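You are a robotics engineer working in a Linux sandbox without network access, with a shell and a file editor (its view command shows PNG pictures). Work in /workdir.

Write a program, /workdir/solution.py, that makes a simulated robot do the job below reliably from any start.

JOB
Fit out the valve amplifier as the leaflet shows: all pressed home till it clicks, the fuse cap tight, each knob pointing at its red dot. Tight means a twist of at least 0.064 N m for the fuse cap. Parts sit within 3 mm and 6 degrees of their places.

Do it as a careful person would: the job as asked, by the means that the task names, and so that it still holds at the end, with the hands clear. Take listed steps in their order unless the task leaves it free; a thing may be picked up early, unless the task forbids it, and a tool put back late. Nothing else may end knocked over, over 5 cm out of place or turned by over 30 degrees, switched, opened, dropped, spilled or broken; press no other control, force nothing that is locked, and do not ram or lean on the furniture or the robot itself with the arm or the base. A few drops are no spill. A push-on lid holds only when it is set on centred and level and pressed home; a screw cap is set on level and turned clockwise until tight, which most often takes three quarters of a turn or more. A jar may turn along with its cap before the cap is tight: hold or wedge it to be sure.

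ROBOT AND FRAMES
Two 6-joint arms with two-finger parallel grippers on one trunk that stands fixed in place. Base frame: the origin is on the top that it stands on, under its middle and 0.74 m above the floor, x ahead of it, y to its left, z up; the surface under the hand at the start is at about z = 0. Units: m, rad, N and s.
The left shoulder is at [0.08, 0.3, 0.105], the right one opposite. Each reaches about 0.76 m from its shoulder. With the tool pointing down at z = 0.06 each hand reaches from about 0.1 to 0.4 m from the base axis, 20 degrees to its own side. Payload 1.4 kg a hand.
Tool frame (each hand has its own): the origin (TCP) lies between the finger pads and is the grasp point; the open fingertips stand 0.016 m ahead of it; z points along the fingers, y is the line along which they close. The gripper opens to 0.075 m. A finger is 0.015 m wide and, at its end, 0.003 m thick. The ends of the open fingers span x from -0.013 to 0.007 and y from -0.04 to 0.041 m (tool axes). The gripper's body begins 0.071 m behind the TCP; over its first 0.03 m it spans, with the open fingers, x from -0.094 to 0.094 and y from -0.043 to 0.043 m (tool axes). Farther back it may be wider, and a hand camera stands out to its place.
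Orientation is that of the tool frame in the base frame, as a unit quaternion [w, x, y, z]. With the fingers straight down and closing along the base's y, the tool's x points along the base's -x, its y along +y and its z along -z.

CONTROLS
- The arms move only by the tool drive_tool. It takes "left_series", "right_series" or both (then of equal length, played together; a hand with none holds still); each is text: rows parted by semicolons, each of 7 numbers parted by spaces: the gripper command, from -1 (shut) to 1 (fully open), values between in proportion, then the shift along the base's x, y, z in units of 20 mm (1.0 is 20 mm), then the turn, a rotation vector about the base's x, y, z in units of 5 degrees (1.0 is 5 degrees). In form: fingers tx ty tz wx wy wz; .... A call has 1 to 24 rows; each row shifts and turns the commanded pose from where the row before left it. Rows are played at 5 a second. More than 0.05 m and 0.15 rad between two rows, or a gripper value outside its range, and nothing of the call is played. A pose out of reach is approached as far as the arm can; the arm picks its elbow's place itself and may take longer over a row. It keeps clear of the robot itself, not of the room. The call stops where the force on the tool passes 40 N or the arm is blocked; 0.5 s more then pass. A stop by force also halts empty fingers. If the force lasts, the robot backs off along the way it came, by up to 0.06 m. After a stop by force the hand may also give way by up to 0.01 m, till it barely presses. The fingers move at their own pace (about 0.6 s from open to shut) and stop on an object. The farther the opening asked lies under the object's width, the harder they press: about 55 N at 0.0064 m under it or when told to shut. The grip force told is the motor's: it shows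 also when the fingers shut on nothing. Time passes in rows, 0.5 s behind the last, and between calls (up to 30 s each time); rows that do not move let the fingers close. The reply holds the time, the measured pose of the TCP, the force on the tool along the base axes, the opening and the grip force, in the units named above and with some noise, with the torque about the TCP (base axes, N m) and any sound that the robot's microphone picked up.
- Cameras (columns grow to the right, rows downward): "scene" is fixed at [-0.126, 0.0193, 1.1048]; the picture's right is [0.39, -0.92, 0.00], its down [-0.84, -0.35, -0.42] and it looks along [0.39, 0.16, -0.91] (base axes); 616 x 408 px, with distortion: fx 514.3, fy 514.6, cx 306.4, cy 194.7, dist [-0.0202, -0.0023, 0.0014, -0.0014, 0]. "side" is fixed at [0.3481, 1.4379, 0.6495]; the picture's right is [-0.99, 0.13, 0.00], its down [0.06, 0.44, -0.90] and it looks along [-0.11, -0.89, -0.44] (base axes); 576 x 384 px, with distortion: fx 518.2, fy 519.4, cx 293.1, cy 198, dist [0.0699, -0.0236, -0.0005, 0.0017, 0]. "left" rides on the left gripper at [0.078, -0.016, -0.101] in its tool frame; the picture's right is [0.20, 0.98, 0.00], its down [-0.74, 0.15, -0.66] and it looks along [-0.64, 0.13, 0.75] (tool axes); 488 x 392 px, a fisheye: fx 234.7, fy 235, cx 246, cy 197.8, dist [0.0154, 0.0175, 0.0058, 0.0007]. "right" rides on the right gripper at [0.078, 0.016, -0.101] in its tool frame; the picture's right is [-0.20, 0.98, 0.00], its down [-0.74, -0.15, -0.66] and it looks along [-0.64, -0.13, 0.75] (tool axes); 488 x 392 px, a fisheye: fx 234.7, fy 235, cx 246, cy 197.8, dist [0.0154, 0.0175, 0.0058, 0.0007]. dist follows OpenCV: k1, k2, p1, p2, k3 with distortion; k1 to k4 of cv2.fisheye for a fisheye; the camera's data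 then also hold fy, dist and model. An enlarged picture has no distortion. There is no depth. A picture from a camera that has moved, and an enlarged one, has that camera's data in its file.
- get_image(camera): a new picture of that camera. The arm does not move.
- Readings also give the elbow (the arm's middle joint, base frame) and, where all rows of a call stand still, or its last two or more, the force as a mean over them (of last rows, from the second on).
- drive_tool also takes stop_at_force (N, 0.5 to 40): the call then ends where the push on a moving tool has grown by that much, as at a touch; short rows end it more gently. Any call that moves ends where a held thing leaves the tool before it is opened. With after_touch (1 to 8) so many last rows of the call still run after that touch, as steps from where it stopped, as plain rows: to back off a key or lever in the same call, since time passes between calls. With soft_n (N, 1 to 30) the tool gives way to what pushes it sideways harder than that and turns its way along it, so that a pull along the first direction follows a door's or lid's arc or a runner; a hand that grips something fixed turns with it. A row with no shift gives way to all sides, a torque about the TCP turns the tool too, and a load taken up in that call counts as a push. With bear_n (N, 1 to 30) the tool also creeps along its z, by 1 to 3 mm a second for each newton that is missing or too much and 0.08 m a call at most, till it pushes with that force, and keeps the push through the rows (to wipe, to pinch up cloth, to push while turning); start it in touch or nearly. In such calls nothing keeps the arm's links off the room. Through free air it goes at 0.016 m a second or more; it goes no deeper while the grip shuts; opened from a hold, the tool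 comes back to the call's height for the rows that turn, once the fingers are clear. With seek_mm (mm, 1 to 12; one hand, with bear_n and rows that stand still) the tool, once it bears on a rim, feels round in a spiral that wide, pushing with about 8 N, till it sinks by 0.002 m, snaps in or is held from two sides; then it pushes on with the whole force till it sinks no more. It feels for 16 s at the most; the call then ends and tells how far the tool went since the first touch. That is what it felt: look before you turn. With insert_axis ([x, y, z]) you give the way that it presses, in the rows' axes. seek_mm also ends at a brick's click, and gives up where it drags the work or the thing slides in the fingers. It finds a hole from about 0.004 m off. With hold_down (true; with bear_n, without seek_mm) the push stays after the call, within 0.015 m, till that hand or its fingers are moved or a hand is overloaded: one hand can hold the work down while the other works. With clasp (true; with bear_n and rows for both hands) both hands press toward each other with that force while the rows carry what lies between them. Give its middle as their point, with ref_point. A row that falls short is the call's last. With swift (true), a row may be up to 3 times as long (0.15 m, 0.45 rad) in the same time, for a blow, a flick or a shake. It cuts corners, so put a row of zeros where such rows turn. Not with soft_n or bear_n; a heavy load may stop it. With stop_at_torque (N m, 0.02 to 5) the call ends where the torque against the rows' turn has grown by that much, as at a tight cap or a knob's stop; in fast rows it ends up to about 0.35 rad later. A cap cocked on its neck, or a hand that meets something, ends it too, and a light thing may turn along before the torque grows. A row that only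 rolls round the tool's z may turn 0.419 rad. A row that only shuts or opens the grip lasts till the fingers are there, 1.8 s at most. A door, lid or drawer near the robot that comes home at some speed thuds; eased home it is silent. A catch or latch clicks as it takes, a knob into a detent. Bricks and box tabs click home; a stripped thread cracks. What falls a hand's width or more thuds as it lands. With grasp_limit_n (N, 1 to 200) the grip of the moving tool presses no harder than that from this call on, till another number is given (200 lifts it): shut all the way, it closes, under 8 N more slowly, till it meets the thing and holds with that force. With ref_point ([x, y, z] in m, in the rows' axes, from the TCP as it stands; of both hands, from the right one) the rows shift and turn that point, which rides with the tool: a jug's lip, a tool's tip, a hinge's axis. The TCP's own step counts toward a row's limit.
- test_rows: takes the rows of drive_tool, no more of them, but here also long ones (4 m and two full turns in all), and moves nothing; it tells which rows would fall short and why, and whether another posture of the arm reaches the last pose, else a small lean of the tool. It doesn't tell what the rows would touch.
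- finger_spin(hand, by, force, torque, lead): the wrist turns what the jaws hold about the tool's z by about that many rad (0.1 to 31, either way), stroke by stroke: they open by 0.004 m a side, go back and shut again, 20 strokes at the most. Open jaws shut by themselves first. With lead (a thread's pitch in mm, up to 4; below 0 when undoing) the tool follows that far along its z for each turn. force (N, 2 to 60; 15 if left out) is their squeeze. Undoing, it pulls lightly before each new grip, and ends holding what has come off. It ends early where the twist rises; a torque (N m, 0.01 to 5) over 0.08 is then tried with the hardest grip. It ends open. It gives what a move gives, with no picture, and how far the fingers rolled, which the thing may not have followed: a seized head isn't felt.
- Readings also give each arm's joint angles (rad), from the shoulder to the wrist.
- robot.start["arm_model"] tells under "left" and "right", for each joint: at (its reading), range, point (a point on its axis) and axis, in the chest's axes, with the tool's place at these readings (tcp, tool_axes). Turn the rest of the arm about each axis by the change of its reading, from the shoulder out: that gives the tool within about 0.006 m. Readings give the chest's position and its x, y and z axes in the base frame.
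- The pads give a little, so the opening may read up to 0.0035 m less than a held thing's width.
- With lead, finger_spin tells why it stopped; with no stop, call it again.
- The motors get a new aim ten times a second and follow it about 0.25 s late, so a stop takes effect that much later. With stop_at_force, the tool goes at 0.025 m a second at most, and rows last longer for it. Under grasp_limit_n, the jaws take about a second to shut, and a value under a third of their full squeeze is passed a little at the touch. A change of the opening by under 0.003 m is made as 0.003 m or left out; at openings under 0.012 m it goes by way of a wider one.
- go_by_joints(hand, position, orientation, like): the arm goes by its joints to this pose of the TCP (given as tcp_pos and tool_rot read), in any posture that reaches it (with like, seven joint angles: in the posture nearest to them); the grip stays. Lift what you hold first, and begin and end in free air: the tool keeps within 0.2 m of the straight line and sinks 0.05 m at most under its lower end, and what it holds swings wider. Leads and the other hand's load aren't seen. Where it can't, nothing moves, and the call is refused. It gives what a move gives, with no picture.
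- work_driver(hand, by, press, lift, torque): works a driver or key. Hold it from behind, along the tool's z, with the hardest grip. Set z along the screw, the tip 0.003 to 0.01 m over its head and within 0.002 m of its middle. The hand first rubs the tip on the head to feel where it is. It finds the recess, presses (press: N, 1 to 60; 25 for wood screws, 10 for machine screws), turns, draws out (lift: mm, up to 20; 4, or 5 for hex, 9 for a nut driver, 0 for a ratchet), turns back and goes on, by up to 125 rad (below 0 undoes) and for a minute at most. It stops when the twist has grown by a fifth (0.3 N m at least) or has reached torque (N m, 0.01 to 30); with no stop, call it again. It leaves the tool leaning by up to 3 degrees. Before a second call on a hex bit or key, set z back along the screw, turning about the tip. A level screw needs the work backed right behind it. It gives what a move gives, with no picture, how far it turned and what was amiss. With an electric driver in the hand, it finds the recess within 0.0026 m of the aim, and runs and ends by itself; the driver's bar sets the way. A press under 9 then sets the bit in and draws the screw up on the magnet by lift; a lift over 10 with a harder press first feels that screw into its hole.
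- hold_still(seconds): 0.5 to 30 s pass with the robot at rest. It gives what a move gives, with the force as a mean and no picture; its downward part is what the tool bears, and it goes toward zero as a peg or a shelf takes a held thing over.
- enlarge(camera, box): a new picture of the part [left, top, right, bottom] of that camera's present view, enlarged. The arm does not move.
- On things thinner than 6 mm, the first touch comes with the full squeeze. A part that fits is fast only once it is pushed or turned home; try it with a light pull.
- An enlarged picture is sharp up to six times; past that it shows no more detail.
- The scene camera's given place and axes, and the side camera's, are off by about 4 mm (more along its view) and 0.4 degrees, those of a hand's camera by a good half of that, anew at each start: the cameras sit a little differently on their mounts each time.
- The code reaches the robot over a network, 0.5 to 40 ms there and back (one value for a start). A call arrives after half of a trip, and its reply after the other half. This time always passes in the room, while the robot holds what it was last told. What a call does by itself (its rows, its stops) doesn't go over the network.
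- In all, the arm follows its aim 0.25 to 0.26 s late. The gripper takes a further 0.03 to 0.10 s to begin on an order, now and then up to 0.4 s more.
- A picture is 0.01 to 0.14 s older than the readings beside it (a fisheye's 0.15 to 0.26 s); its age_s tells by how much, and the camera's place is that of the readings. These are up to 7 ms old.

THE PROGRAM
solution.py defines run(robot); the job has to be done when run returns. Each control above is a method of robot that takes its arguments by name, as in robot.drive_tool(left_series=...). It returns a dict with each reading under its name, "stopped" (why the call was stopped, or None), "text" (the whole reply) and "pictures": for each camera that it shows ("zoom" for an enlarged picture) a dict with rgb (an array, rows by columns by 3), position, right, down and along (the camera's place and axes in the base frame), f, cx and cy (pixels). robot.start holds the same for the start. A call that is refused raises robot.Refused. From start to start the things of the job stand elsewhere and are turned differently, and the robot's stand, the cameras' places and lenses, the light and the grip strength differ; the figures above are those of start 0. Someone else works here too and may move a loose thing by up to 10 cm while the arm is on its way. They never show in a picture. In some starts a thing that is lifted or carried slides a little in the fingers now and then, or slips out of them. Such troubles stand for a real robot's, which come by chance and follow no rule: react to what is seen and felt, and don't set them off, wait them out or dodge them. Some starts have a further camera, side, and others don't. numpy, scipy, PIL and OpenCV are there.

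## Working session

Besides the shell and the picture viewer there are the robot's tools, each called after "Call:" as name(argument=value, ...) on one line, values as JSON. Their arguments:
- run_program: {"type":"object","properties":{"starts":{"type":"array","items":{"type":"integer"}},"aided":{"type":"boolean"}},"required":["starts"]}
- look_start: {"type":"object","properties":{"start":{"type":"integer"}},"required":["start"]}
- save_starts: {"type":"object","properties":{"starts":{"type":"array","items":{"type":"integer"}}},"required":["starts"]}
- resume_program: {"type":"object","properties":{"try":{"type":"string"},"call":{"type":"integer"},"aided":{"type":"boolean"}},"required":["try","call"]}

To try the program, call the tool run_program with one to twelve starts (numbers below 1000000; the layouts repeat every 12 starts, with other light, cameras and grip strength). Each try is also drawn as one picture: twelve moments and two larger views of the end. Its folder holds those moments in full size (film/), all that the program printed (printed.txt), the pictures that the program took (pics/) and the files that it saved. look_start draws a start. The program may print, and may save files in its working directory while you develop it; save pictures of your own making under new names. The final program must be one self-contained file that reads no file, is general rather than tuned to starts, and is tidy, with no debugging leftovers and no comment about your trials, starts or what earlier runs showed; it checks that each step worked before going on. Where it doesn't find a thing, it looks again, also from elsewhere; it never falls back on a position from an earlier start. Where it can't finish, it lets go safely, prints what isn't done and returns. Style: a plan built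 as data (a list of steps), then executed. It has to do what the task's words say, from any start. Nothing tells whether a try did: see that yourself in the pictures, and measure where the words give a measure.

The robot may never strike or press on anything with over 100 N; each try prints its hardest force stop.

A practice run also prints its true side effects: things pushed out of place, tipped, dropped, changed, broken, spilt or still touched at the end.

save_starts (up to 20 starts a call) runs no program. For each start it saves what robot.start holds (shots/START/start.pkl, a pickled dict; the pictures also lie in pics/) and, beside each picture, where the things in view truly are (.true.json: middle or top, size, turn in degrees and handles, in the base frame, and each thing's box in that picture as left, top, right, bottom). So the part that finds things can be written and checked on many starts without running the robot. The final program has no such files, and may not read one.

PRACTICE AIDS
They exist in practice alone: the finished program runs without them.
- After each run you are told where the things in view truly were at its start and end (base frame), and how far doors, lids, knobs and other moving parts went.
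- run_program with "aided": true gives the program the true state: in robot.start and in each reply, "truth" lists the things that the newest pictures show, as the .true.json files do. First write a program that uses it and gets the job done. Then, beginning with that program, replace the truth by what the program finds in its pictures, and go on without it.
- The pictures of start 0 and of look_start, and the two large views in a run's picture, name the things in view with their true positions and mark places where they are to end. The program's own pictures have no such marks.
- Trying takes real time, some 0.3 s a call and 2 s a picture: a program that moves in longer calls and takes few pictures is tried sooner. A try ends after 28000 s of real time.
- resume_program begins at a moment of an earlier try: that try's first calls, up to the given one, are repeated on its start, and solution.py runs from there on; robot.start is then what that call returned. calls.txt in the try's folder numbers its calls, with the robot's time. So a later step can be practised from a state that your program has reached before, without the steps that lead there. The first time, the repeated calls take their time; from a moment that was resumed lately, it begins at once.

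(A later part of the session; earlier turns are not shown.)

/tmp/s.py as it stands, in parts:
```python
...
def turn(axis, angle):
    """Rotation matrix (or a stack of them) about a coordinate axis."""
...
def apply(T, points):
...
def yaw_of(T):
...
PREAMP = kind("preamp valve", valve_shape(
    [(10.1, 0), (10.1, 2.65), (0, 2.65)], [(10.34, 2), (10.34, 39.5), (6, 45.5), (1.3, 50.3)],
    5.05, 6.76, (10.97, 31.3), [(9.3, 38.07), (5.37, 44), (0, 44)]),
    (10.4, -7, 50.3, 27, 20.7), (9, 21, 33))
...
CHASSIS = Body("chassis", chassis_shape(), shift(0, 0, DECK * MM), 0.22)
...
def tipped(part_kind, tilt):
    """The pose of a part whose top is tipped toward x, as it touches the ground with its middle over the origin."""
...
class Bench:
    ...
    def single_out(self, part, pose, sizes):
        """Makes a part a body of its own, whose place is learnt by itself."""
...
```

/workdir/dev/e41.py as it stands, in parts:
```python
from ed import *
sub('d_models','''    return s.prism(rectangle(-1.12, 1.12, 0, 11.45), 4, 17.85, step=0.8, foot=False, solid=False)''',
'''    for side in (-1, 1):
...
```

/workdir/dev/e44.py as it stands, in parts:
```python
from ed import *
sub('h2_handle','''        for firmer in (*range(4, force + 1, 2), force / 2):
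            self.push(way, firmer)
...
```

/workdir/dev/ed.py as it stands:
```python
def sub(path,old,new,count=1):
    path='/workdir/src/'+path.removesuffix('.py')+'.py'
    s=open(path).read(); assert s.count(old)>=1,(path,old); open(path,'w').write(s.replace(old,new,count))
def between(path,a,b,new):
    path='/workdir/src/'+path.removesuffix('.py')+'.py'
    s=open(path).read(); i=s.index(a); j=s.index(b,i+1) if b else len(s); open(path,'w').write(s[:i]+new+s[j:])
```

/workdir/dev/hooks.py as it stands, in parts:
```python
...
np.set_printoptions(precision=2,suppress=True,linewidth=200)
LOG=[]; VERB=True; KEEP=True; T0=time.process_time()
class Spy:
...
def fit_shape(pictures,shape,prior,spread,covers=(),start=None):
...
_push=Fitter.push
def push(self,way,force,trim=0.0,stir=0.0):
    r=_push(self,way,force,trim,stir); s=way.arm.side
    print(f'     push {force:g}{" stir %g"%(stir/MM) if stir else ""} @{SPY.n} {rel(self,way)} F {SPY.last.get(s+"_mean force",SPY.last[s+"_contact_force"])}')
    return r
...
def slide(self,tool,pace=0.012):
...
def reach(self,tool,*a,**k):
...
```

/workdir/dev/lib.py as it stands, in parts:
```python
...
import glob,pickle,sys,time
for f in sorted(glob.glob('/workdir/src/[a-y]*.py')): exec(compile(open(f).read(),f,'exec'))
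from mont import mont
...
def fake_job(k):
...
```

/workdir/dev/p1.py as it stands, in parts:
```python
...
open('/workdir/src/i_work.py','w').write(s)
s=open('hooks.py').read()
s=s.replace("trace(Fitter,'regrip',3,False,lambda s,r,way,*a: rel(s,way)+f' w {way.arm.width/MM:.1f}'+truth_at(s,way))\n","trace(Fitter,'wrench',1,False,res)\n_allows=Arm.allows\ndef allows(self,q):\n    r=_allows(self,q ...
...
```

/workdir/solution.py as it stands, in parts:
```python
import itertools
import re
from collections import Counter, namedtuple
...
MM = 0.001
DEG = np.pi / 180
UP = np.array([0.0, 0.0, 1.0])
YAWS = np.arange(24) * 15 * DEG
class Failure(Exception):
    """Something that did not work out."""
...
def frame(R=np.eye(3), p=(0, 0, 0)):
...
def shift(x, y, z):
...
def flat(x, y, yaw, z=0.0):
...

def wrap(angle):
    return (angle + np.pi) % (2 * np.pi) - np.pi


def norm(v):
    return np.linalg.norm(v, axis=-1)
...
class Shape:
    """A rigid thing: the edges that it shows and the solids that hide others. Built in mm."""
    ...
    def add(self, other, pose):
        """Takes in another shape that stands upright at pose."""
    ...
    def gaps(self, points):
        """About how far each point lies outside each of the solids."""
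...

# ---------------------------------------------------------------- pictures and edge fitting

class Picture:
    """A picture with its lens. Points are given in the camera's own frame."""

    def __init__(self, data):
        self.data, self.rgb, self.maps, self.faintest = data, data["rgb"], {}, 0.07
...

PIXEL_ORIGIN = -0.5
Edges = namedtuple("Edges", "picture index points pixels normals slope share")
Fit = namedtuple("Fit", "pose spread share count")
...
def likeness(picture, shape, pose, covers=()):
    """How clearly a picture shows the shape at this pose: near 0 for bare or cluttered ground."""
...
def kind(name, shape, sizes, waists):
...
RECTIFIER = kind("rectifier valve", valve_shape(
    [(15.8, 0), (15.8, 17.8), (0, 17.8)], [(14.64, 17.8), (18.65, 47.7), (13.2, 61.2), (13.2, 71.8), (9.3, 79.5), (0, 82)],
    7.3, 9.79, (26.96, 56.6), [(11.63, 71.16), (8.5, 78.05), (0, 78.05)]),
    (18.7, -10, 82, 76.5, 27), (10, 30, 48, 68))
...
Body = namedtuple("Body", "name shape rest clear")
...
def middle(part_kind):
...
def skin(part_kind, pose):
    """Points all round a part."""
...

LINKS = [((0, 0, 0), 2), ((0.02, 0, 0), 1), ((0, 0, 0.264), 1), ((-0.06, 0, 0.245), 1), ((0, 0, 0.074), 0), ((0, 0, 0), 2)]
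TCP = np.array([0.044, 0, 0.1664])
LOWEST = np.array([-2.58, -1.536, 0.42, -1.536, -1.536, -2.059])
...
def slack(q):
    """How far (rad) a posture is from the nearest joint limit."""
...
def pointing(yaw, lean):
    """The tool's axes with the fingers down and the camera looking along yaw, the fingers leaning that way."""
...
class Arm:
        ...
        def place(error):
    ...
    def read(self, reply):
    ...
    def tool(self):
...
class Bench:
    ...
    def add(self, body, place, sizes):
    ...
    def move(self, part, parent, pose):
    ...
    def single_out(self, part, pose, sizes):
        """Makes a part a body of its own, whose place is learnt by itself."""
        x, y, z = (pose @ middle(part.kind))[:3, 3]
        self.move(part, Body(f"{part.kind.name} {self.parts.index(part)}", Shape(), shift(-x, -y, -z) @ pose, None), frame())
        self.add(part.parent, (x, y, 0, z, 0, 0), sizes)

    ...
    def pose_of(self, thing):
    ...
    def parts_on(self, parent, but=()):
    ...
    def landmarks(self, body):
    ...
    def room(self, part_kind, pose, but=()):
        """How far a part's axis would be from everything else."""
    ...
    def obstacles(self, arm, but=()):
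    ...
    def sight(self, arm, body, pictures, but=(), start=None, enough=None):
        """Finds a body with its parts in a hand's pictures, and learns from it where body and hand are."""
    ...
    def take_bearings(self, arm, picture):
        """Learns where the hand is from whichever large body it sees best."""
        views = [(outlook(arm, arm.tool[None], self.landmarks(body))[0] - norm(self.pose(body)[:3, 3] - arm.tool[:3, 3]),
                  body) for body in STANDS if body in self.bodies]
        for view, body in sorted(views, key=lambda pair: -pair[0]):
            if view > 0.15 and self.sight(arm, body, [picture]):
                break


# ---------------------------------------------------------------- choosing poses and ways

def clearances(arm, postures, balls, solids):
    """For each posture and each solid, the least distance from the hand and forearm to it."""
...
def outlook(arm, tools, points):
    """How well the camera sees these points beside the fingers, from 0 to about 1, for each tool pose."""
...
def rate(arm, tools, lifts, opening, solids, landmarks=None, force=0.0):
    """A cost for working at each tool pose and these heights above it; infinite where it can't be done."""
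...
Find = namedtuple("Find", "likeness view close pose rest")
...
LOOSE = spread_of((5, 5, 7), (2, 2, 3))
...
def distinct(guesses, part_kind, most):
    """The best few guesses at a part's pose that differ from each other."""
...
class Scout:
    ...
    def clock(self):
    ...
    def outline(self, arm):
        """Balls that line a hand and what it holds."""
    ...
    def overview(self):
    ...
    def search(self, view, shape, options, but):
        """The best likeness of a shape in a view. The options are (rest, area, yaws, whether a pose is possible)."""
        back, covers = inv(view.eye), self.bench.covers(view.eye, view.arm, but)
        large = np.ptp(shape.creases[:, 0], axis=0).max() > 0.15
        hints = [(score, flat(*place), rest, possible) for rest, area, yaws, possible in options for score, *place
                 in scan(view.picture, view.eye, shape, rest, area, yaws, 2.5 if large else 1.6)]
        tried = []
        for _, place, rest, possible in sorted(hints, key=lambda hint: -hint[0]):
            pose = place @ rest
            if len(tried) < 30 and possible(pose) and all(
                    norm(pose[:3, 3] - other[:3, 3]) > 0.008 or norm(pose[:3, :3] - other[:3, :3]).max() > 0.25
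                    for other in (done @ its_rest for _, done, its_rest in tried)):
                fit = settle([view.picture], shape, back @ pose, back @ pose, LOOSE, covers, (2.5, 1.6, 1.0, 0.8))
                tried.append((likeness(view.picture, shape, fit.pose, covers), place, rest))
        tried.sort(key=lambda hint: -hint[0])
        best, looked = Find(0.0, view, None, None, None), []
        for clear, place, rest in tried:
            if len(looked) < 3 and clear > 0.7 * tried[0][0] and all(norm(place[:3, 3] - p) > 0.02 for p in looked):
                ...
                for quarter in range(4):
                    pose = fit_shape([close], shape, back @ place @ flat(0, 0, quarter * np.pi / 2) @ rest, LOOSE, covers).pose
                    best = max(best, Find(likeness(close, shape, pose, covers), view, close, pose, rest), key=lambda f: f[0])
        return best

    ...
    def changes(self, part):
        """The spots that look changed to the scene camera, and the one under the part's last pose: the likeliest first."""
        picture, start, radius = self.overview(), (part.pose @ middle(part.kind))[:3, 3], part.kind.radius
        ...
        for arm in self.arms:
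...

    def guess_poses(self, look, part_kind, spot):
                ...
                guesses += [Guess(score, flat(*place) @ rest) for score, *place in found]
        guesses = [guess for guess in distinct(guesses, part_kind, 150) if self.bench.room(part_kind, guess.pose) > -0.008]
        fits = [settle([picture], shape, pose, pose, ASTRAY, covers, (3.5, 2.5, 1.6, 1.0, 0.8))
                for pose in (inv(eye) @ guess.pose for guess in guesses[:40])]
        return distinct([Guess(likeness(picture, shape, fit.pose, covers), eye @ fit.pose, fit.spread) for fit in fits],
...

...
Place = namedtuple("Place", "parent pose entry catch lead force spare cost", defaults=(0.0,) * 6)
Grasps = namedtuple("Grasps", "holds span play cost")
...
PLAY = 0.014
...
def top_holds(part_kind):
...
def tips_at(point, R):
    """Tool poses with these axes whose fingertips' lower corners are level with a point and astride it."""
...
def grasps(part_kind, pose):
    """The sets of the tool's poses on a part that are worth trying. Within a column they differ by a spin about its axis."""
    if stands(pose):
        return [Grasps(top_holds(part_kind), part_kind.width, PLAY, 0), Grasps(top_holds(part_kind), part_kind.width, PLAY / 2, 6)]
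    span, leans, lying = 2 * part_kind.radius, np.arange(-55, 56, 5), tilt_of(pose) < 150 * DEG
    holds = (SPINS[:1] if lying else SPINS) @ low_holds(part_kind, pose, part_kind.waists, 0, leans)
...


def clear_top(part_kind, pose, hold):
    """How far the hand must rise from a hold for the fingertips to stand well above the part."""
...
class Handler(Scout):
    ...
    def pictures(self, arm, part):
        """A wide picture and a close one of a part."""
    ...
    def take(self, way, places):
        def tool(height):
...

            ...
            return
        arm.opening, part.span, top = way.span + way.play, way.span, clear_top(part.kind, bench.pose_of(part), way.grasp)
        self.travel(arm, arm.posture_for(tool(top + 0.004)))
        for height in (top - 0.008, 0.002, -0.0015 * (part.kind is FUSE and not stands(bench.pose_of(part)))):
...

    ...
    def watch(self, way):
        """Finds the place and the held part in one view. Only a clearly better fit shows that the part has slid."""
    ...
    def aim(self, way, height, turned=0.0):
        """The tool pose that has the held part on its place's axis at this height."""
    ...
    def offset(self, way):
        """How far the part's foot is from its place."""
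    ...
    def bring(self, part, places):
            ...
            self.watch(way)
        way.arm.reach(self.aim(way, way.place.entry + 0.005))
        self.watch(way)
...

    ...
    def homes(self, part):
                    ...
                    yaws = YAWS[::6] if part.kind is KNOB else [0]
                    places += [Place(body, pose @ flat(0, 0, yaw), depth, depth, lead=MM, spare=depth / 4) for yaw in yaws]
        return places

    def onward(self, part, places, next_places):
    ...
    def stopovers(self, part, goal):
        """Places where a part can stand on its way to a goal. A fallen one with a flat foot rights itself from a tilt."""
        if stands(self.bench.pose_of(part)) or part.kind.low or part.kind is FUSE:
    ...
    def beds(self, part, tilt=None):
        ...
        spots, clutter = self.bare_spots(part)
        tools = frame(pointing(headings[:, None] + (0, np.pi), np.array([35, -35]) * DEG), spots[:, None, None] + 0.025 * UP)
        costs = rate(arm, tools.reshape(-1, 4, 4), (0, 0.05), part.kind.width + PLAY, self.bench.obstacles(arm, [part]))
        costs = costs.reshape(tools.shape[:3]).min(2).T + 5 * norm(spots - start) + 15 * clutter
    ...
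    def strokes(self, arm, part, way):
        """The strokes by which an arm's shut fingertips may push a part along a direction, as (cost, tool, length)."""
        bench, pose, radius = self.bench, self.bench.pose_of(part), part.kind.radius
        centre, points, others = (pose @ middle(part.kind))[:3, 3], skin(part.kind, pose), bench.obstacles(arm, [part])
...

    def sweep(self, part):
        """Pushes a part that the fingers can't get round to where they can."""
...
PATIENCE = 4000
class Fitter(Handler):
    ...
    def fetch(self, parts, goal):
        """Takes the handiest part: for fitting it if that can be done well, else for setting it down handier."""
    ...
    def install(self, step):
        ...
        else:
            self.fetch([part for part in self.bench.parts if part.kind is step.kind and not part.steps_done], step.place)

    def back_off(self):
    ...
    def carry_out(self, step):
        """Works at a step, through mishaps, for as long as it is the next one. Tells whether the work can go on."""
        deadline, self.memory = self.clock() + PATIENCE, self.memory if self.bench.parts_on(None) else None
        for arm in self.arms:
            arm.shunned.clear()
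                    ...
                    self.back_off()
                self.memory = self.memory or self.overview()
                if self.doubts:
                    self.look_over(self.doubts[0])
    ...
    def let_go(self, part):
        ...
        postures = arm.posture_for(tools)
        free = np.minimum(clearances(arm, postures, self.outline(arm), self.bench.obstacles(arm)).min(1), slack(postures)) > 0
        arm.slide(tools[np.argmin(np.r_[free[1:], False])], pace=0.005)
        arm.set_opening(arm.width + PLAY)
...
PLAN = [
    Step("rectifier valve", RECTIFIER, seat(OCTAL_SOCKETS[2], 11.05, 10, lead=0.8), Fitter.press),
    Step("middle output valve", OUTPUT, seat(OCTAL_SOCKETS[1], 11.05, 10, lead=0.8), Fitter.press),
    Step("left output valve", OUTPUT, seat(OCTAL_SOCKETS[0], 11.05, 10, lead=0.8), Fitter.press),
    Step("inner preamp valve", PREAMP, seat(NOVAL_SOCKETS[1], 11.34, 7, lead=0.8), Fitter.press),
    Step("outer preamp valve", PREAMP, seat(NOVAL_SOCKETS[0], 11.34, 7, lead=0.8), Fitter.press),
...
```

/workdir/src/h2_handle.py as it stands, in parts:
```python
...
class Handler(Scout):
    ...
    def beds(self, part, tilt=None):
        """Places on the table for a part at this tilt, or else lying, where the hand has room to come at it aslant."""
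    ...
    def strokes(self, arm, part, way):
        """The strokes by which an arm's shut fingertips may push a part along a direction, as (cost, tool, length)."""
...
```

View /workdir/runs/031_start128/film.png

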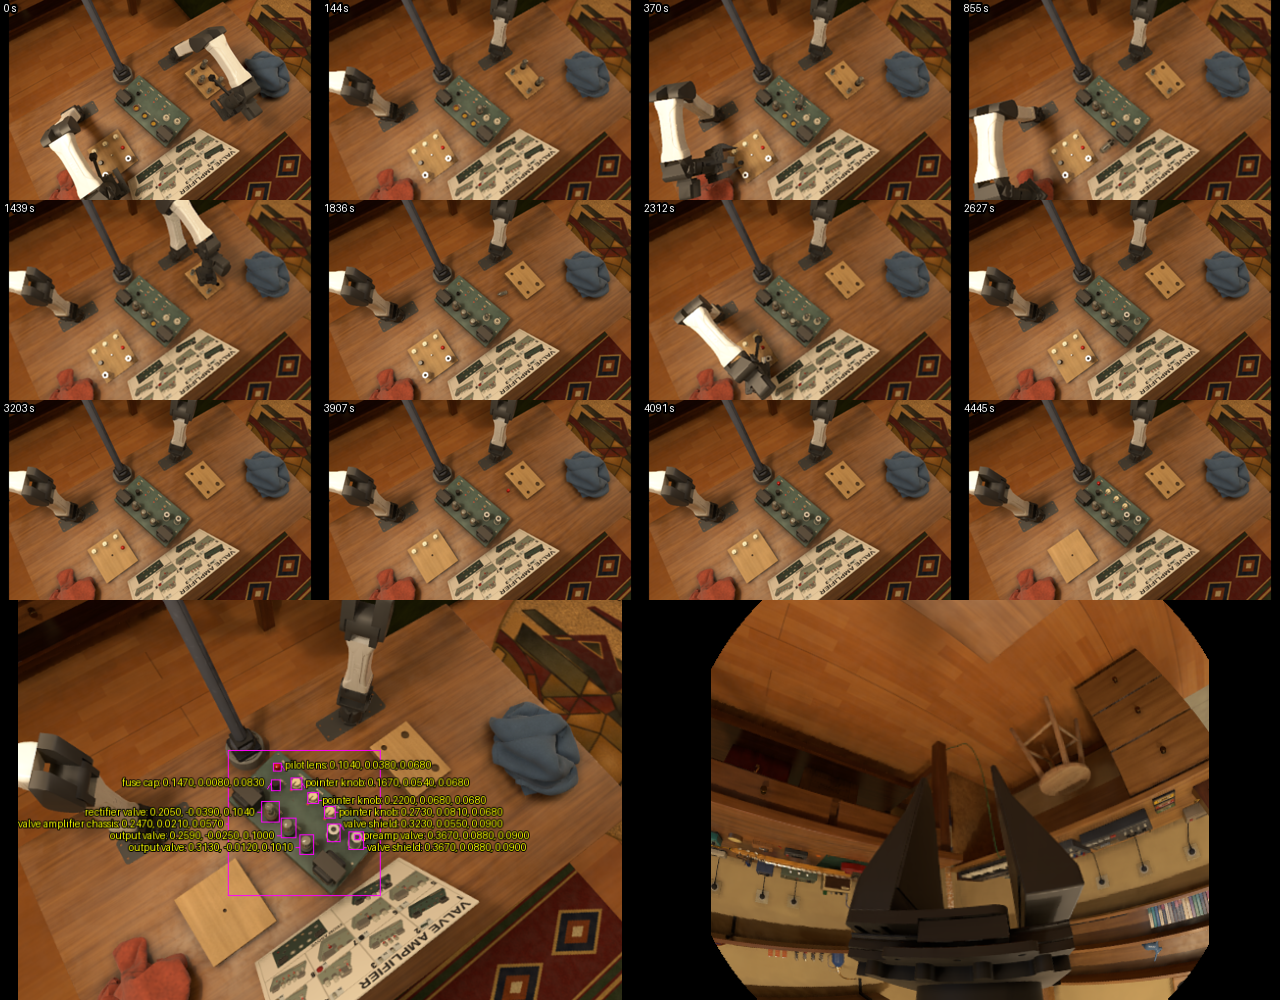

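```bash
cd /workdir/dev; python - <<'E'
from ed import *
import glob,re
sub('a_geometry','''def wrap(angle):
    return (angle + np.pi) % (2 * np.pi) - np.pi


''','')
s=open('hooks.py').read(); open('hooks.py','w').write(s.replace("LOG=[]; VERB","def wrap(a): return (a+np.pi)%(2*np.pi)-np.pi\nLOG=[]; VERB",1))
sub('a_geometry','import itertools\n','''"""Fits out the valve amplifier: valves, shields, fuse, fuse cap, pilot lens and knobs, in the leaflet's order.

Things are found by fitting models of their edges to the pictures. Each sighting also tells how far the
joint readings are off, so that a part can be lined up with its seat by eye and then felt into it.
The job itself is the list PLAN at the end.
"""
import itertools
''')
sub('d_models',"""    [(15.8, 0), (15.8, 17.8), (0, 17.8)], [(14.64, 17.8),""","""    [(15.8, 0), (15.8, 17.8), (0, 17.8)],
    [(14.64, 17.8),""")
sub('e_kinematics',"""((-0.06, 0, 0.245), 1), ((0, 0, 0.074), 0), ((0, 0, 0), 2)]""","""((-0.06, 0, 0.245), 1),
         ((0, 0, 0.074), 0), ((0, 0, 0), 2)]""")
sub('e_kinematics',"LINKS = [","# For each joint, the step to it from the one before, and its axis.\nLINKS = [")
sub('g_bench',"""        self.move(part, Body(f"{part.kind.name} {self.parts.index(part)}", Shape(), shift(-x, -y, -z) @ pose, None), frame())
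        self.add(part.parent, (x, y, 0, z, 0, 0), sizes)""","""        body = Body(f"{part.kind.name} {self.parts.index(part)}", Shape(), shift(-x, -y, -z) @ pose, None)
        self.move(part, body, frame())
        self.add(body, (x, y, 0, z, 0, 0), sizes)""")
between('g_bench',"        views = [(outlook(arm, arm.tool[None]","# ---------------------------------------------------------------- choosing",'''        def merit(body):
            return outlook(arm, arm.tool[None], self.landmarks(body))[0] - norm(self.pose(body)[:3, 3] - arm.tool[:3, 3])

        for body in sorted((body for body in STANDS if body in self.bodies), key=merit, reverse=True):
            if merit(body) > 0.15 and self.sight(arm, body, [picture]):
                break


''')
sub('g_bench',"""            return outlook(arm, arm.tool[None], self.landmarks(body))[0] - norm(self.pose(body)[:3, 3] - arm.tool[:3, 3])
""","""            far = norm(self.pose(body)[:3, 3] - arm.tool[:3, 3])
            return outlook(arm, arm.tool[None], self.landmarks(body))[0] - far
""")
sub('h1_find',"""                    pose = fit_shape([close], shape, back @ place @ flat(0, 0, quarter * np.pi / 2) @ rest, LOOSE, covers).pose
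                    best = max(best, Find(likeness(close, shape, pose, covers), view, close, pose, rest), key=lambda f: f[0])
""","""                    prior = back @ place @ flat(0, 0, quarter * np.pi / 2) @ rest
                    pose = fit_shape([close], shape, prior, LOOSE, covers).pose
                    find = Find(likeness(close, shape, pose, covers), view, close, pose, rest)
                    best = find if find.likeness > best.likeness else best
""")
sub('h1_find','"""The spots that look changed to the scene camera, and the one under the part\'s last pose: the likeliest first."""','"""Spots that look changed to the scene camera, and those under the part\'s last pose: the likeliest first."""')
sub('h1_find',"""        guesses = [guess for guess in distinct(guesses, part_kind, 150) if self.bench.room(part_kind, guess.pose) > -0.008]
""","""        guesses = [guess for guess in distinct(guesses, part_kind, 150)
                   if self.bench.room(part_kind, guess.pose) > -0.008]
""")
sub('h2_handle','"""The sets of the tool\'s poses on a part that are worth trying. Within a column they differ by a spin about its axis."""','"""Sets of the tool\'s poses on a part that are worth trying. Within a column they differ by a spin of the part."""')
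sub('h2_handle',"""        return [Grasps(top_holds(part_kind), part_kind.width, PLAY, 0), Grasps(top_holds(part_kind), part_kind.width, PLAY / 2, 6)]
""","""        holds = top_holds(part_kind)
        return [Grasps(holds, part_kind.width, PLAY, 0), Grasps(holds, part_kind.width, PLAY / 2, 6)]
""")
sub('h2_handle',"""        arm.opening, part.span, top = way.span + way.play, way.span, clear_top(part.kind, bench.pose_of(part), way.grasp)
""","""        arm.opening, part.span = way.span + way.play, way.span
        top = clear_top(part.kind, bench.pose_of(part), way.grasp)
""")
between('h2_handle',"        way.arm.reach(self.aim(way, way.place.entry + 0.005))","    def push(self",'''        arm, entry, catch = way.arm, way.place.entry, way.place.catch
        arm.reach(self.aim(way, entry + 0.005))
        self.watch(way)
        if catch < entry:
            arm.reach(self.aim(way, entry + 0.002))
            arm.slide(self.aim(way, catch + 0.006), pace=0.004)
            self.watch(way)
        if self.offset(way)[2] > catch + 0.012 or arm.reach(self.aim(way, catch + 0.003)) > 0.005:
            raise Failure(f"the {part.kind.name} catches on something")
        return way

''')
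sub('h2_handle',"""                    places += [Place(body, pose @ flat(0, 0, yaw), depth, depth, lead=MM, spare=depth / 4) for yaw in yaws]
""","""                    places += [Place(body, pose @ flat(0, 0, yaw), depth, depth, lead=MM, spare=depth / 4)
                               for yaw in yaws]
""")
sub('h2_handle','"""Places where a part can stand on its way to a goal. A fallen one with a flat foot rights itself from a tilt."""','"""Where a part can stand on its way to a goal. A fallen one with a flat foot rights itself from a tilt."""')
sub('h2_handle',"""        tools = frame(pointing(headings[:, None] + (0, np.pi), np.array([35, -35]) * DEG), spots[:, None, None] + 0.025 * UP)
""","""        slants = pointing(headings[:, None] + (0, np.pi), np.array([35, -35]) * DEG)
        tools = frame(slants, spots[:, None, None] + 0.025 * UP)
""")
between('h2_handle',"        bench, pose, radius = self.bench, self.bench.pose_of(part), part.kind.radius","    def sweep(self",'''        def free(far):
            return bench.room(part.kind, shift(*far * way) @ pose, [part]) > 0.7 * radius

        bench, pose, radius = self.bench, self.bench.pose_of(part), part.kind.radius
        centre, points, others = (pose @ middle(part.kind))[:3, 3], skin(part.kind, pose), bench.obstacles(arm, [part])
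        lengths = list(itertools.takewhile(free, np.arange(1, 11) * 0.015))
        level = max(points[:, 2].min() + 0.004, centre[2] - 0.008)
        behind = np.r_[centre[:2], level] + (((points - centre) @ way).min() - 0.012) * way
        R = pointing(YAWS[:, None], np.arange(-30, 31, 15) * DEG).reshape(-1, 3, 3)
        tools = np.concatenate([tips_at(behind + side * radius * np.cross(UP, way), R) for side in (0, -0.5, 0.5)])
        costs = rate(arm, tools, (0, 0.02, 0.05), 0, bench.obstacles(arm)) if lengths else [np.inf]
        for far in lengths:
            good = np.flatnonzero(np.isfinite(costs))
            if len(good):
                ends = shift(*(far + 0.008) * way) @ tools[good]
                costs[good] = np.maximum(costs[good], rate(arm, ends, (0, 0.03), 0, others))
                yield costs.min() + 15 * far, tools[np.argmin(costs)], far

''')
sub('i_work',"""            self.fetch([part for part in self.bench.parts if part.kind is step.kind and not part.steps_done], step.place)
""","""            loose = [part for part in self.bench.parts if part.kind is step.kind and not part.steps_done]
            self.fetch(loose, step.place)
""")
sub('i_work',"""        free = np.minimum(clearances(arm, postures, self.outline(arm), self.bench.obstacles(arm)).min(1), slack(postures)) > 0
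""","""        gaps = clearances(arm, postures, self.outline(arm), self.bench.obstacles(arm))
        free = (gaps.min(1) > 0) & (slack(postures) > 0)
""")
sub('c_vision',"""PIXEL_ORIGIN = -0.5
Edges""","Edges")
sub('c_vision',"""edge fitting

class Picture""","""edge fitting

PIXEL_ORIGIN = -0.5


class Picture""")
fs=sorted(glob.glob('/workdir/src/[a-y]*.py'))
for f in fs:
    s=open(f).read().strip('\n')
    s=re.sub(r'\n{4,}','\n\n\n',s)
    open(f,'w').write(s+('\n' if f==fs[-1] else '\n\n\n'))
E
cd ..; cat src/[a-y]*.py > solution.py; python -m py_compile solution.py; awk 'length>120{print FILENAME": "FNR": "length": "$0}' solution.py; wc solution.py; grep -nE "open\(|truth|pickle|import " solution.py; grep -n "print(" solution.py; diff <(cat /tmp/src_bak6/[a-y]*.py) solution.py | grep -c '^[<>]'; sed -n 1,40p dev/f6.py
```

```text
  2263  13895 112614 solution.py
7:import itertools
8:import re
9:from collections import Counter, namedtuple
11:import cv2
12:import numpy as np
13:from scipy.spatial import ConvexHull
14:from scipy.spatial.transform import Rotation
2199:                print(f"{step.label}: {trouble}")
2225:                print(trouble)
2260:        print(trouble)
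2263:    print(f"Not done: {undone}" if undone else "The amplifier is fitted out.")
102
from lib import *
Fitter.choose=Fitter.best_way
def fake_take(self,way,places): self.way=way
Fitter.take=fake_take
rng=np.random.default_rng(int(os.environ.get('SEED',0)))
for k in map(int,sys.argv[1:]):
    job=fake_job(k); b=job.bench; out=[]; t=time.time()
    for p in b.parts:
        if p.kind is KNOB: p.pose=p.pose@flat(0,0,rng.uniform(-3.14,3.14))
    for st in PLAN:
        if st.finish is None:
            w=job.wrench(st.place); out.append(f'screw {w.arm.side[0]}{w.cost:.1f} L{180-tilt_of(w.grasp)/DEG:.0f}'); continue
        for _ in range(4):
            ps=[p for p in b.parts if p.kind is st.kind and not p.steps_done]
            try: job.fetch(ps,st.place)
            except Failure: out.append(st.kind.name[:4]+' NONE'); b.move(ps[0],CHASSIS,st.place.pose); ps[0].steps_done=["x"]; break
            w=job.way; part=w.part; a=w.arm; q0=a.posture_for(b.pose_of(part)@w.grasp); q1=pushing(a.posture_for(b.pose_of(w.place)@w.setting),w.place.force)
            g=min(self_gap(a.base,q0),self_gap(a.base,q1))
            out.append(f'{st.kind.name[:4] if w.place is st.place else "VIA"} {a.side[0]}{w.cost:.1f} L{180-tilt_of(w.grasp)/DEG:.0f}'+(f' g{g/MM:.0f}' if g<0.025 else ''))
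            b.move(part,w.place.parent,w.place.pose); part.times_taken+=1
            if w.place is st.place: part.steps_done=["x"]; break
    print(k,'|'.join(out[3:]),round(time.time()-t))
```

```bash
cd /workdir/dev; cat lib.py | head -40; timeout 500 python - <<'E'
from lib import *
job=fake_job(0); b=job.bench
p=[p for p in b.parts if p.kind is PREAMP][0]
C=b.pose(CHASSIS)
pose=flat(*apply(C,(0,-0.103,0))[:2],yaw_of(C))@tipped(PREAMP,90*DEG)
b.single_out(p,pose,np.ones(6)*1e-3)
n=0
for way in (C[:3,:3]@turn(2,YAWS))[::3,:,0]:
    for arm in job.arms:
        r=list(job.strokes(arm,p,way)); n+=len(r)
        if r: print(arm.side,way.round(2),[(round(c,1),round(f,3)) for c,_,f in r][:3])
print(n, len(job.beds(p)))
E
```

```text
import os; os.environ["OMP_NUM_THREADS"]=os.environ["OPENBLAS_NUM_THREADS"]="1"
import glob,pickle,sys,time
for f in sorted(glob.glob('/workdir/src/[a-y]*.py')): exec(compile(open(f).read(),f,'exec'))
from mont import mont
np.set_printoptions(precision=4,suppress=True,linewidth=170)
def draw(pic,items,scale=1,gain=1.0):
    im=cv2.resize(np.clip(pic.rgb*float(gain),0,255).astype(np.uint8),None,fx=scale,fy=scale,interpolation=cv2.INTER_CUBIC)
    for k,(shape,pose,covers) in enumerate(items):
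        e=visible_edges(pic,shape,pose,covers)
        for u,v in (e.pixels+0.5)*scale-0.5: cv2.circle(im,(int(u*8),int(v*8)),6,[(0,255,255),(255,0,255),(255,255,0),(0,255,0)][k%4],-1,cv2.LINE_AA,3)
    return im
def mkshape(d):
    s=Shape(); s.__dict__.update(d); return s
def load(path):
    L=pickle.load(open(path,'rb'))
    for l in L:
        l['P']=lambda l=l:[Picture({**p,'rgb':cv2.imdecode(p['jpg'],1)}) for p in l['pics']]
        l['S']=mkshape(l['shape']); l['C']=[(mkshape(c),p,m) for c,p,m in l['covers']]; l['fit']=Fit(*l['fit'])
    return L
def tw(T): d=twist(T); return f'{(d[:3]/MM).round(1)} {(d[3:]/DEG).round(1)}'
def data(path):
    D=pickle.load(open(path,'rb'))
    for d in D: d['P']=lambda d=d:Picture({**d['pic'],'rgb':cv2.imdecode(d['pic']['jpg'],1)})
    return D
cv2.setNumThreads(1)
LAY={0:((.293,.282,-83),(.245,.55,-90),(.286,-.048,-59),(.137,.647,35),(.556,.133,-84)),1:((.251,.059,0),(.245,.35,-90),(.29,-.169,-71),(.116,.435,-5),(.56,-.07,-86)),
2:((.302,.084,-99),(.245,.35,-90),(.241,-.215,-96),None,(.554,-.063,-96)),3:((.269,.071,82),(.25,.347,-96),(.245,-.25,-104),(.17,.448,-20),(.557,-.059,-90)),
4:((.277,.288,-83),(.195,.55,-90),(.271,-.025,-90),(.06,.631,170),(.527,.141,-92)),5:((.252,.278,-90),(.245,.55,-90),(.256,-.03,-85),(.107,.595,-10),(.534,.087,-92)),
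6:((.245,.277,-80),(.245,.55,-90),(.243,-.035,-93),(.118,.65,146),(.533,.176,-103)),7:((.24,.085,79),(.245,.35,-90),(.283,-.254,-87),(.161,.449,162),(.53,-.107,-97)),
8:((.247,.021,-166),(.259,.349,-87),(.324,-.249,-88),None,(.551,-.039,-89)),9:((.291,-.221,-74),(.245,.05,-90),(.267,-.551,-110),(.125,.148,47),(.566,-.413,-95)),
10:((.286,.32,85),(.251,.598,-89),(.313,-.003,-88),(.11,.678,99),(.548,.144,-84)),11:((.248,.069,3),(.245,.35,-90),(.25,-.173,-61),(.123,.43,41),(.562,-.068,-86))}
class Fake:
    def __init__(s): s.start=pickle.load(open('/workdir/shots/0/start.pkl','rb'))
def fake_job(k):
    job=Fitter(Fake()); L=LAY[k]
    for a in job.arms: a.q=np.array([2.2*a.sign,-0.05,1.25,1.45,0,0])
    for body,p in zip((CHASSIS,BLOCK,BOARD,None,LEAFLET),L):
        if body: job.bench.add(body,np.r_[p[:2],p[2]*DEG],(MM,MM,DEG))
    if not job.bench.parts:
        for kd,body,*p in STOCK: job.bench.parts.append(Part(kd,body,shift(*np.array(p)*MM)))
left [-0.12  0.99  0.  ] [(np.float64(7.7), np.float64(0.015)), (np.float64(10.2), np.float64(0.03)), (np.float64(14.7), np.float64(0.045))]
right [-0.12  0.99  0.  ] [(np.float64(8.1), np.float64(0.015)), (np.float64(8.3), np.float64(0.03)), (np.float64(inf), np.float64(0.045))]Traceback (most recent call last):
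  File "<stdin>", line 12, in <module>
  File "/workdir/src/h2_handle.py", line 354, in beds
    spots, clutter = self.bare_spots(part)
                     ~~~~~~~~~~~~~~~^^^^^^
  File "/workdir/src/h2_handle.py", line 345, in bare_spots
    tones = self.memory.sample(self.memory.project(apply(inv(self.memory.pose), spots[:, None] + rings)))
            ^^^^^^^^^^^^^^^^^^
AttributeError: 'NoneType' object has no attribute 'sample'
```

```bash
cd /workdir/dev; python - <<'E'
from ed import *
sub('i_work',"""        deadline, self.memory = self.clock() + PATIENCE, self.memory if self.bench.parts_on(None) else None
""","""        deadline, outdated = self.clock() + PATIENCE, not (self.memory and self.bench.parts_on(None))
""")
sub('i_work',"""                self.memory = self.memory or self.overview()
""","""                if outdated:
                    self.memory, outdated = self.overview(), False
""")
E
cd ..; cat src/[a-y]*.py > solution.py; python -m py_compile solution.py && tail -5 solution.py
```

```text
    except (Failure, robot.Refused) as trouble:
        print(trouble)
    fitter.withdraw()
    undone = ", ".join(step.label for step in fitter.remaining())
    print(f"Not done: {undone}" if undone else "The amplifier is fitted out.")
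```

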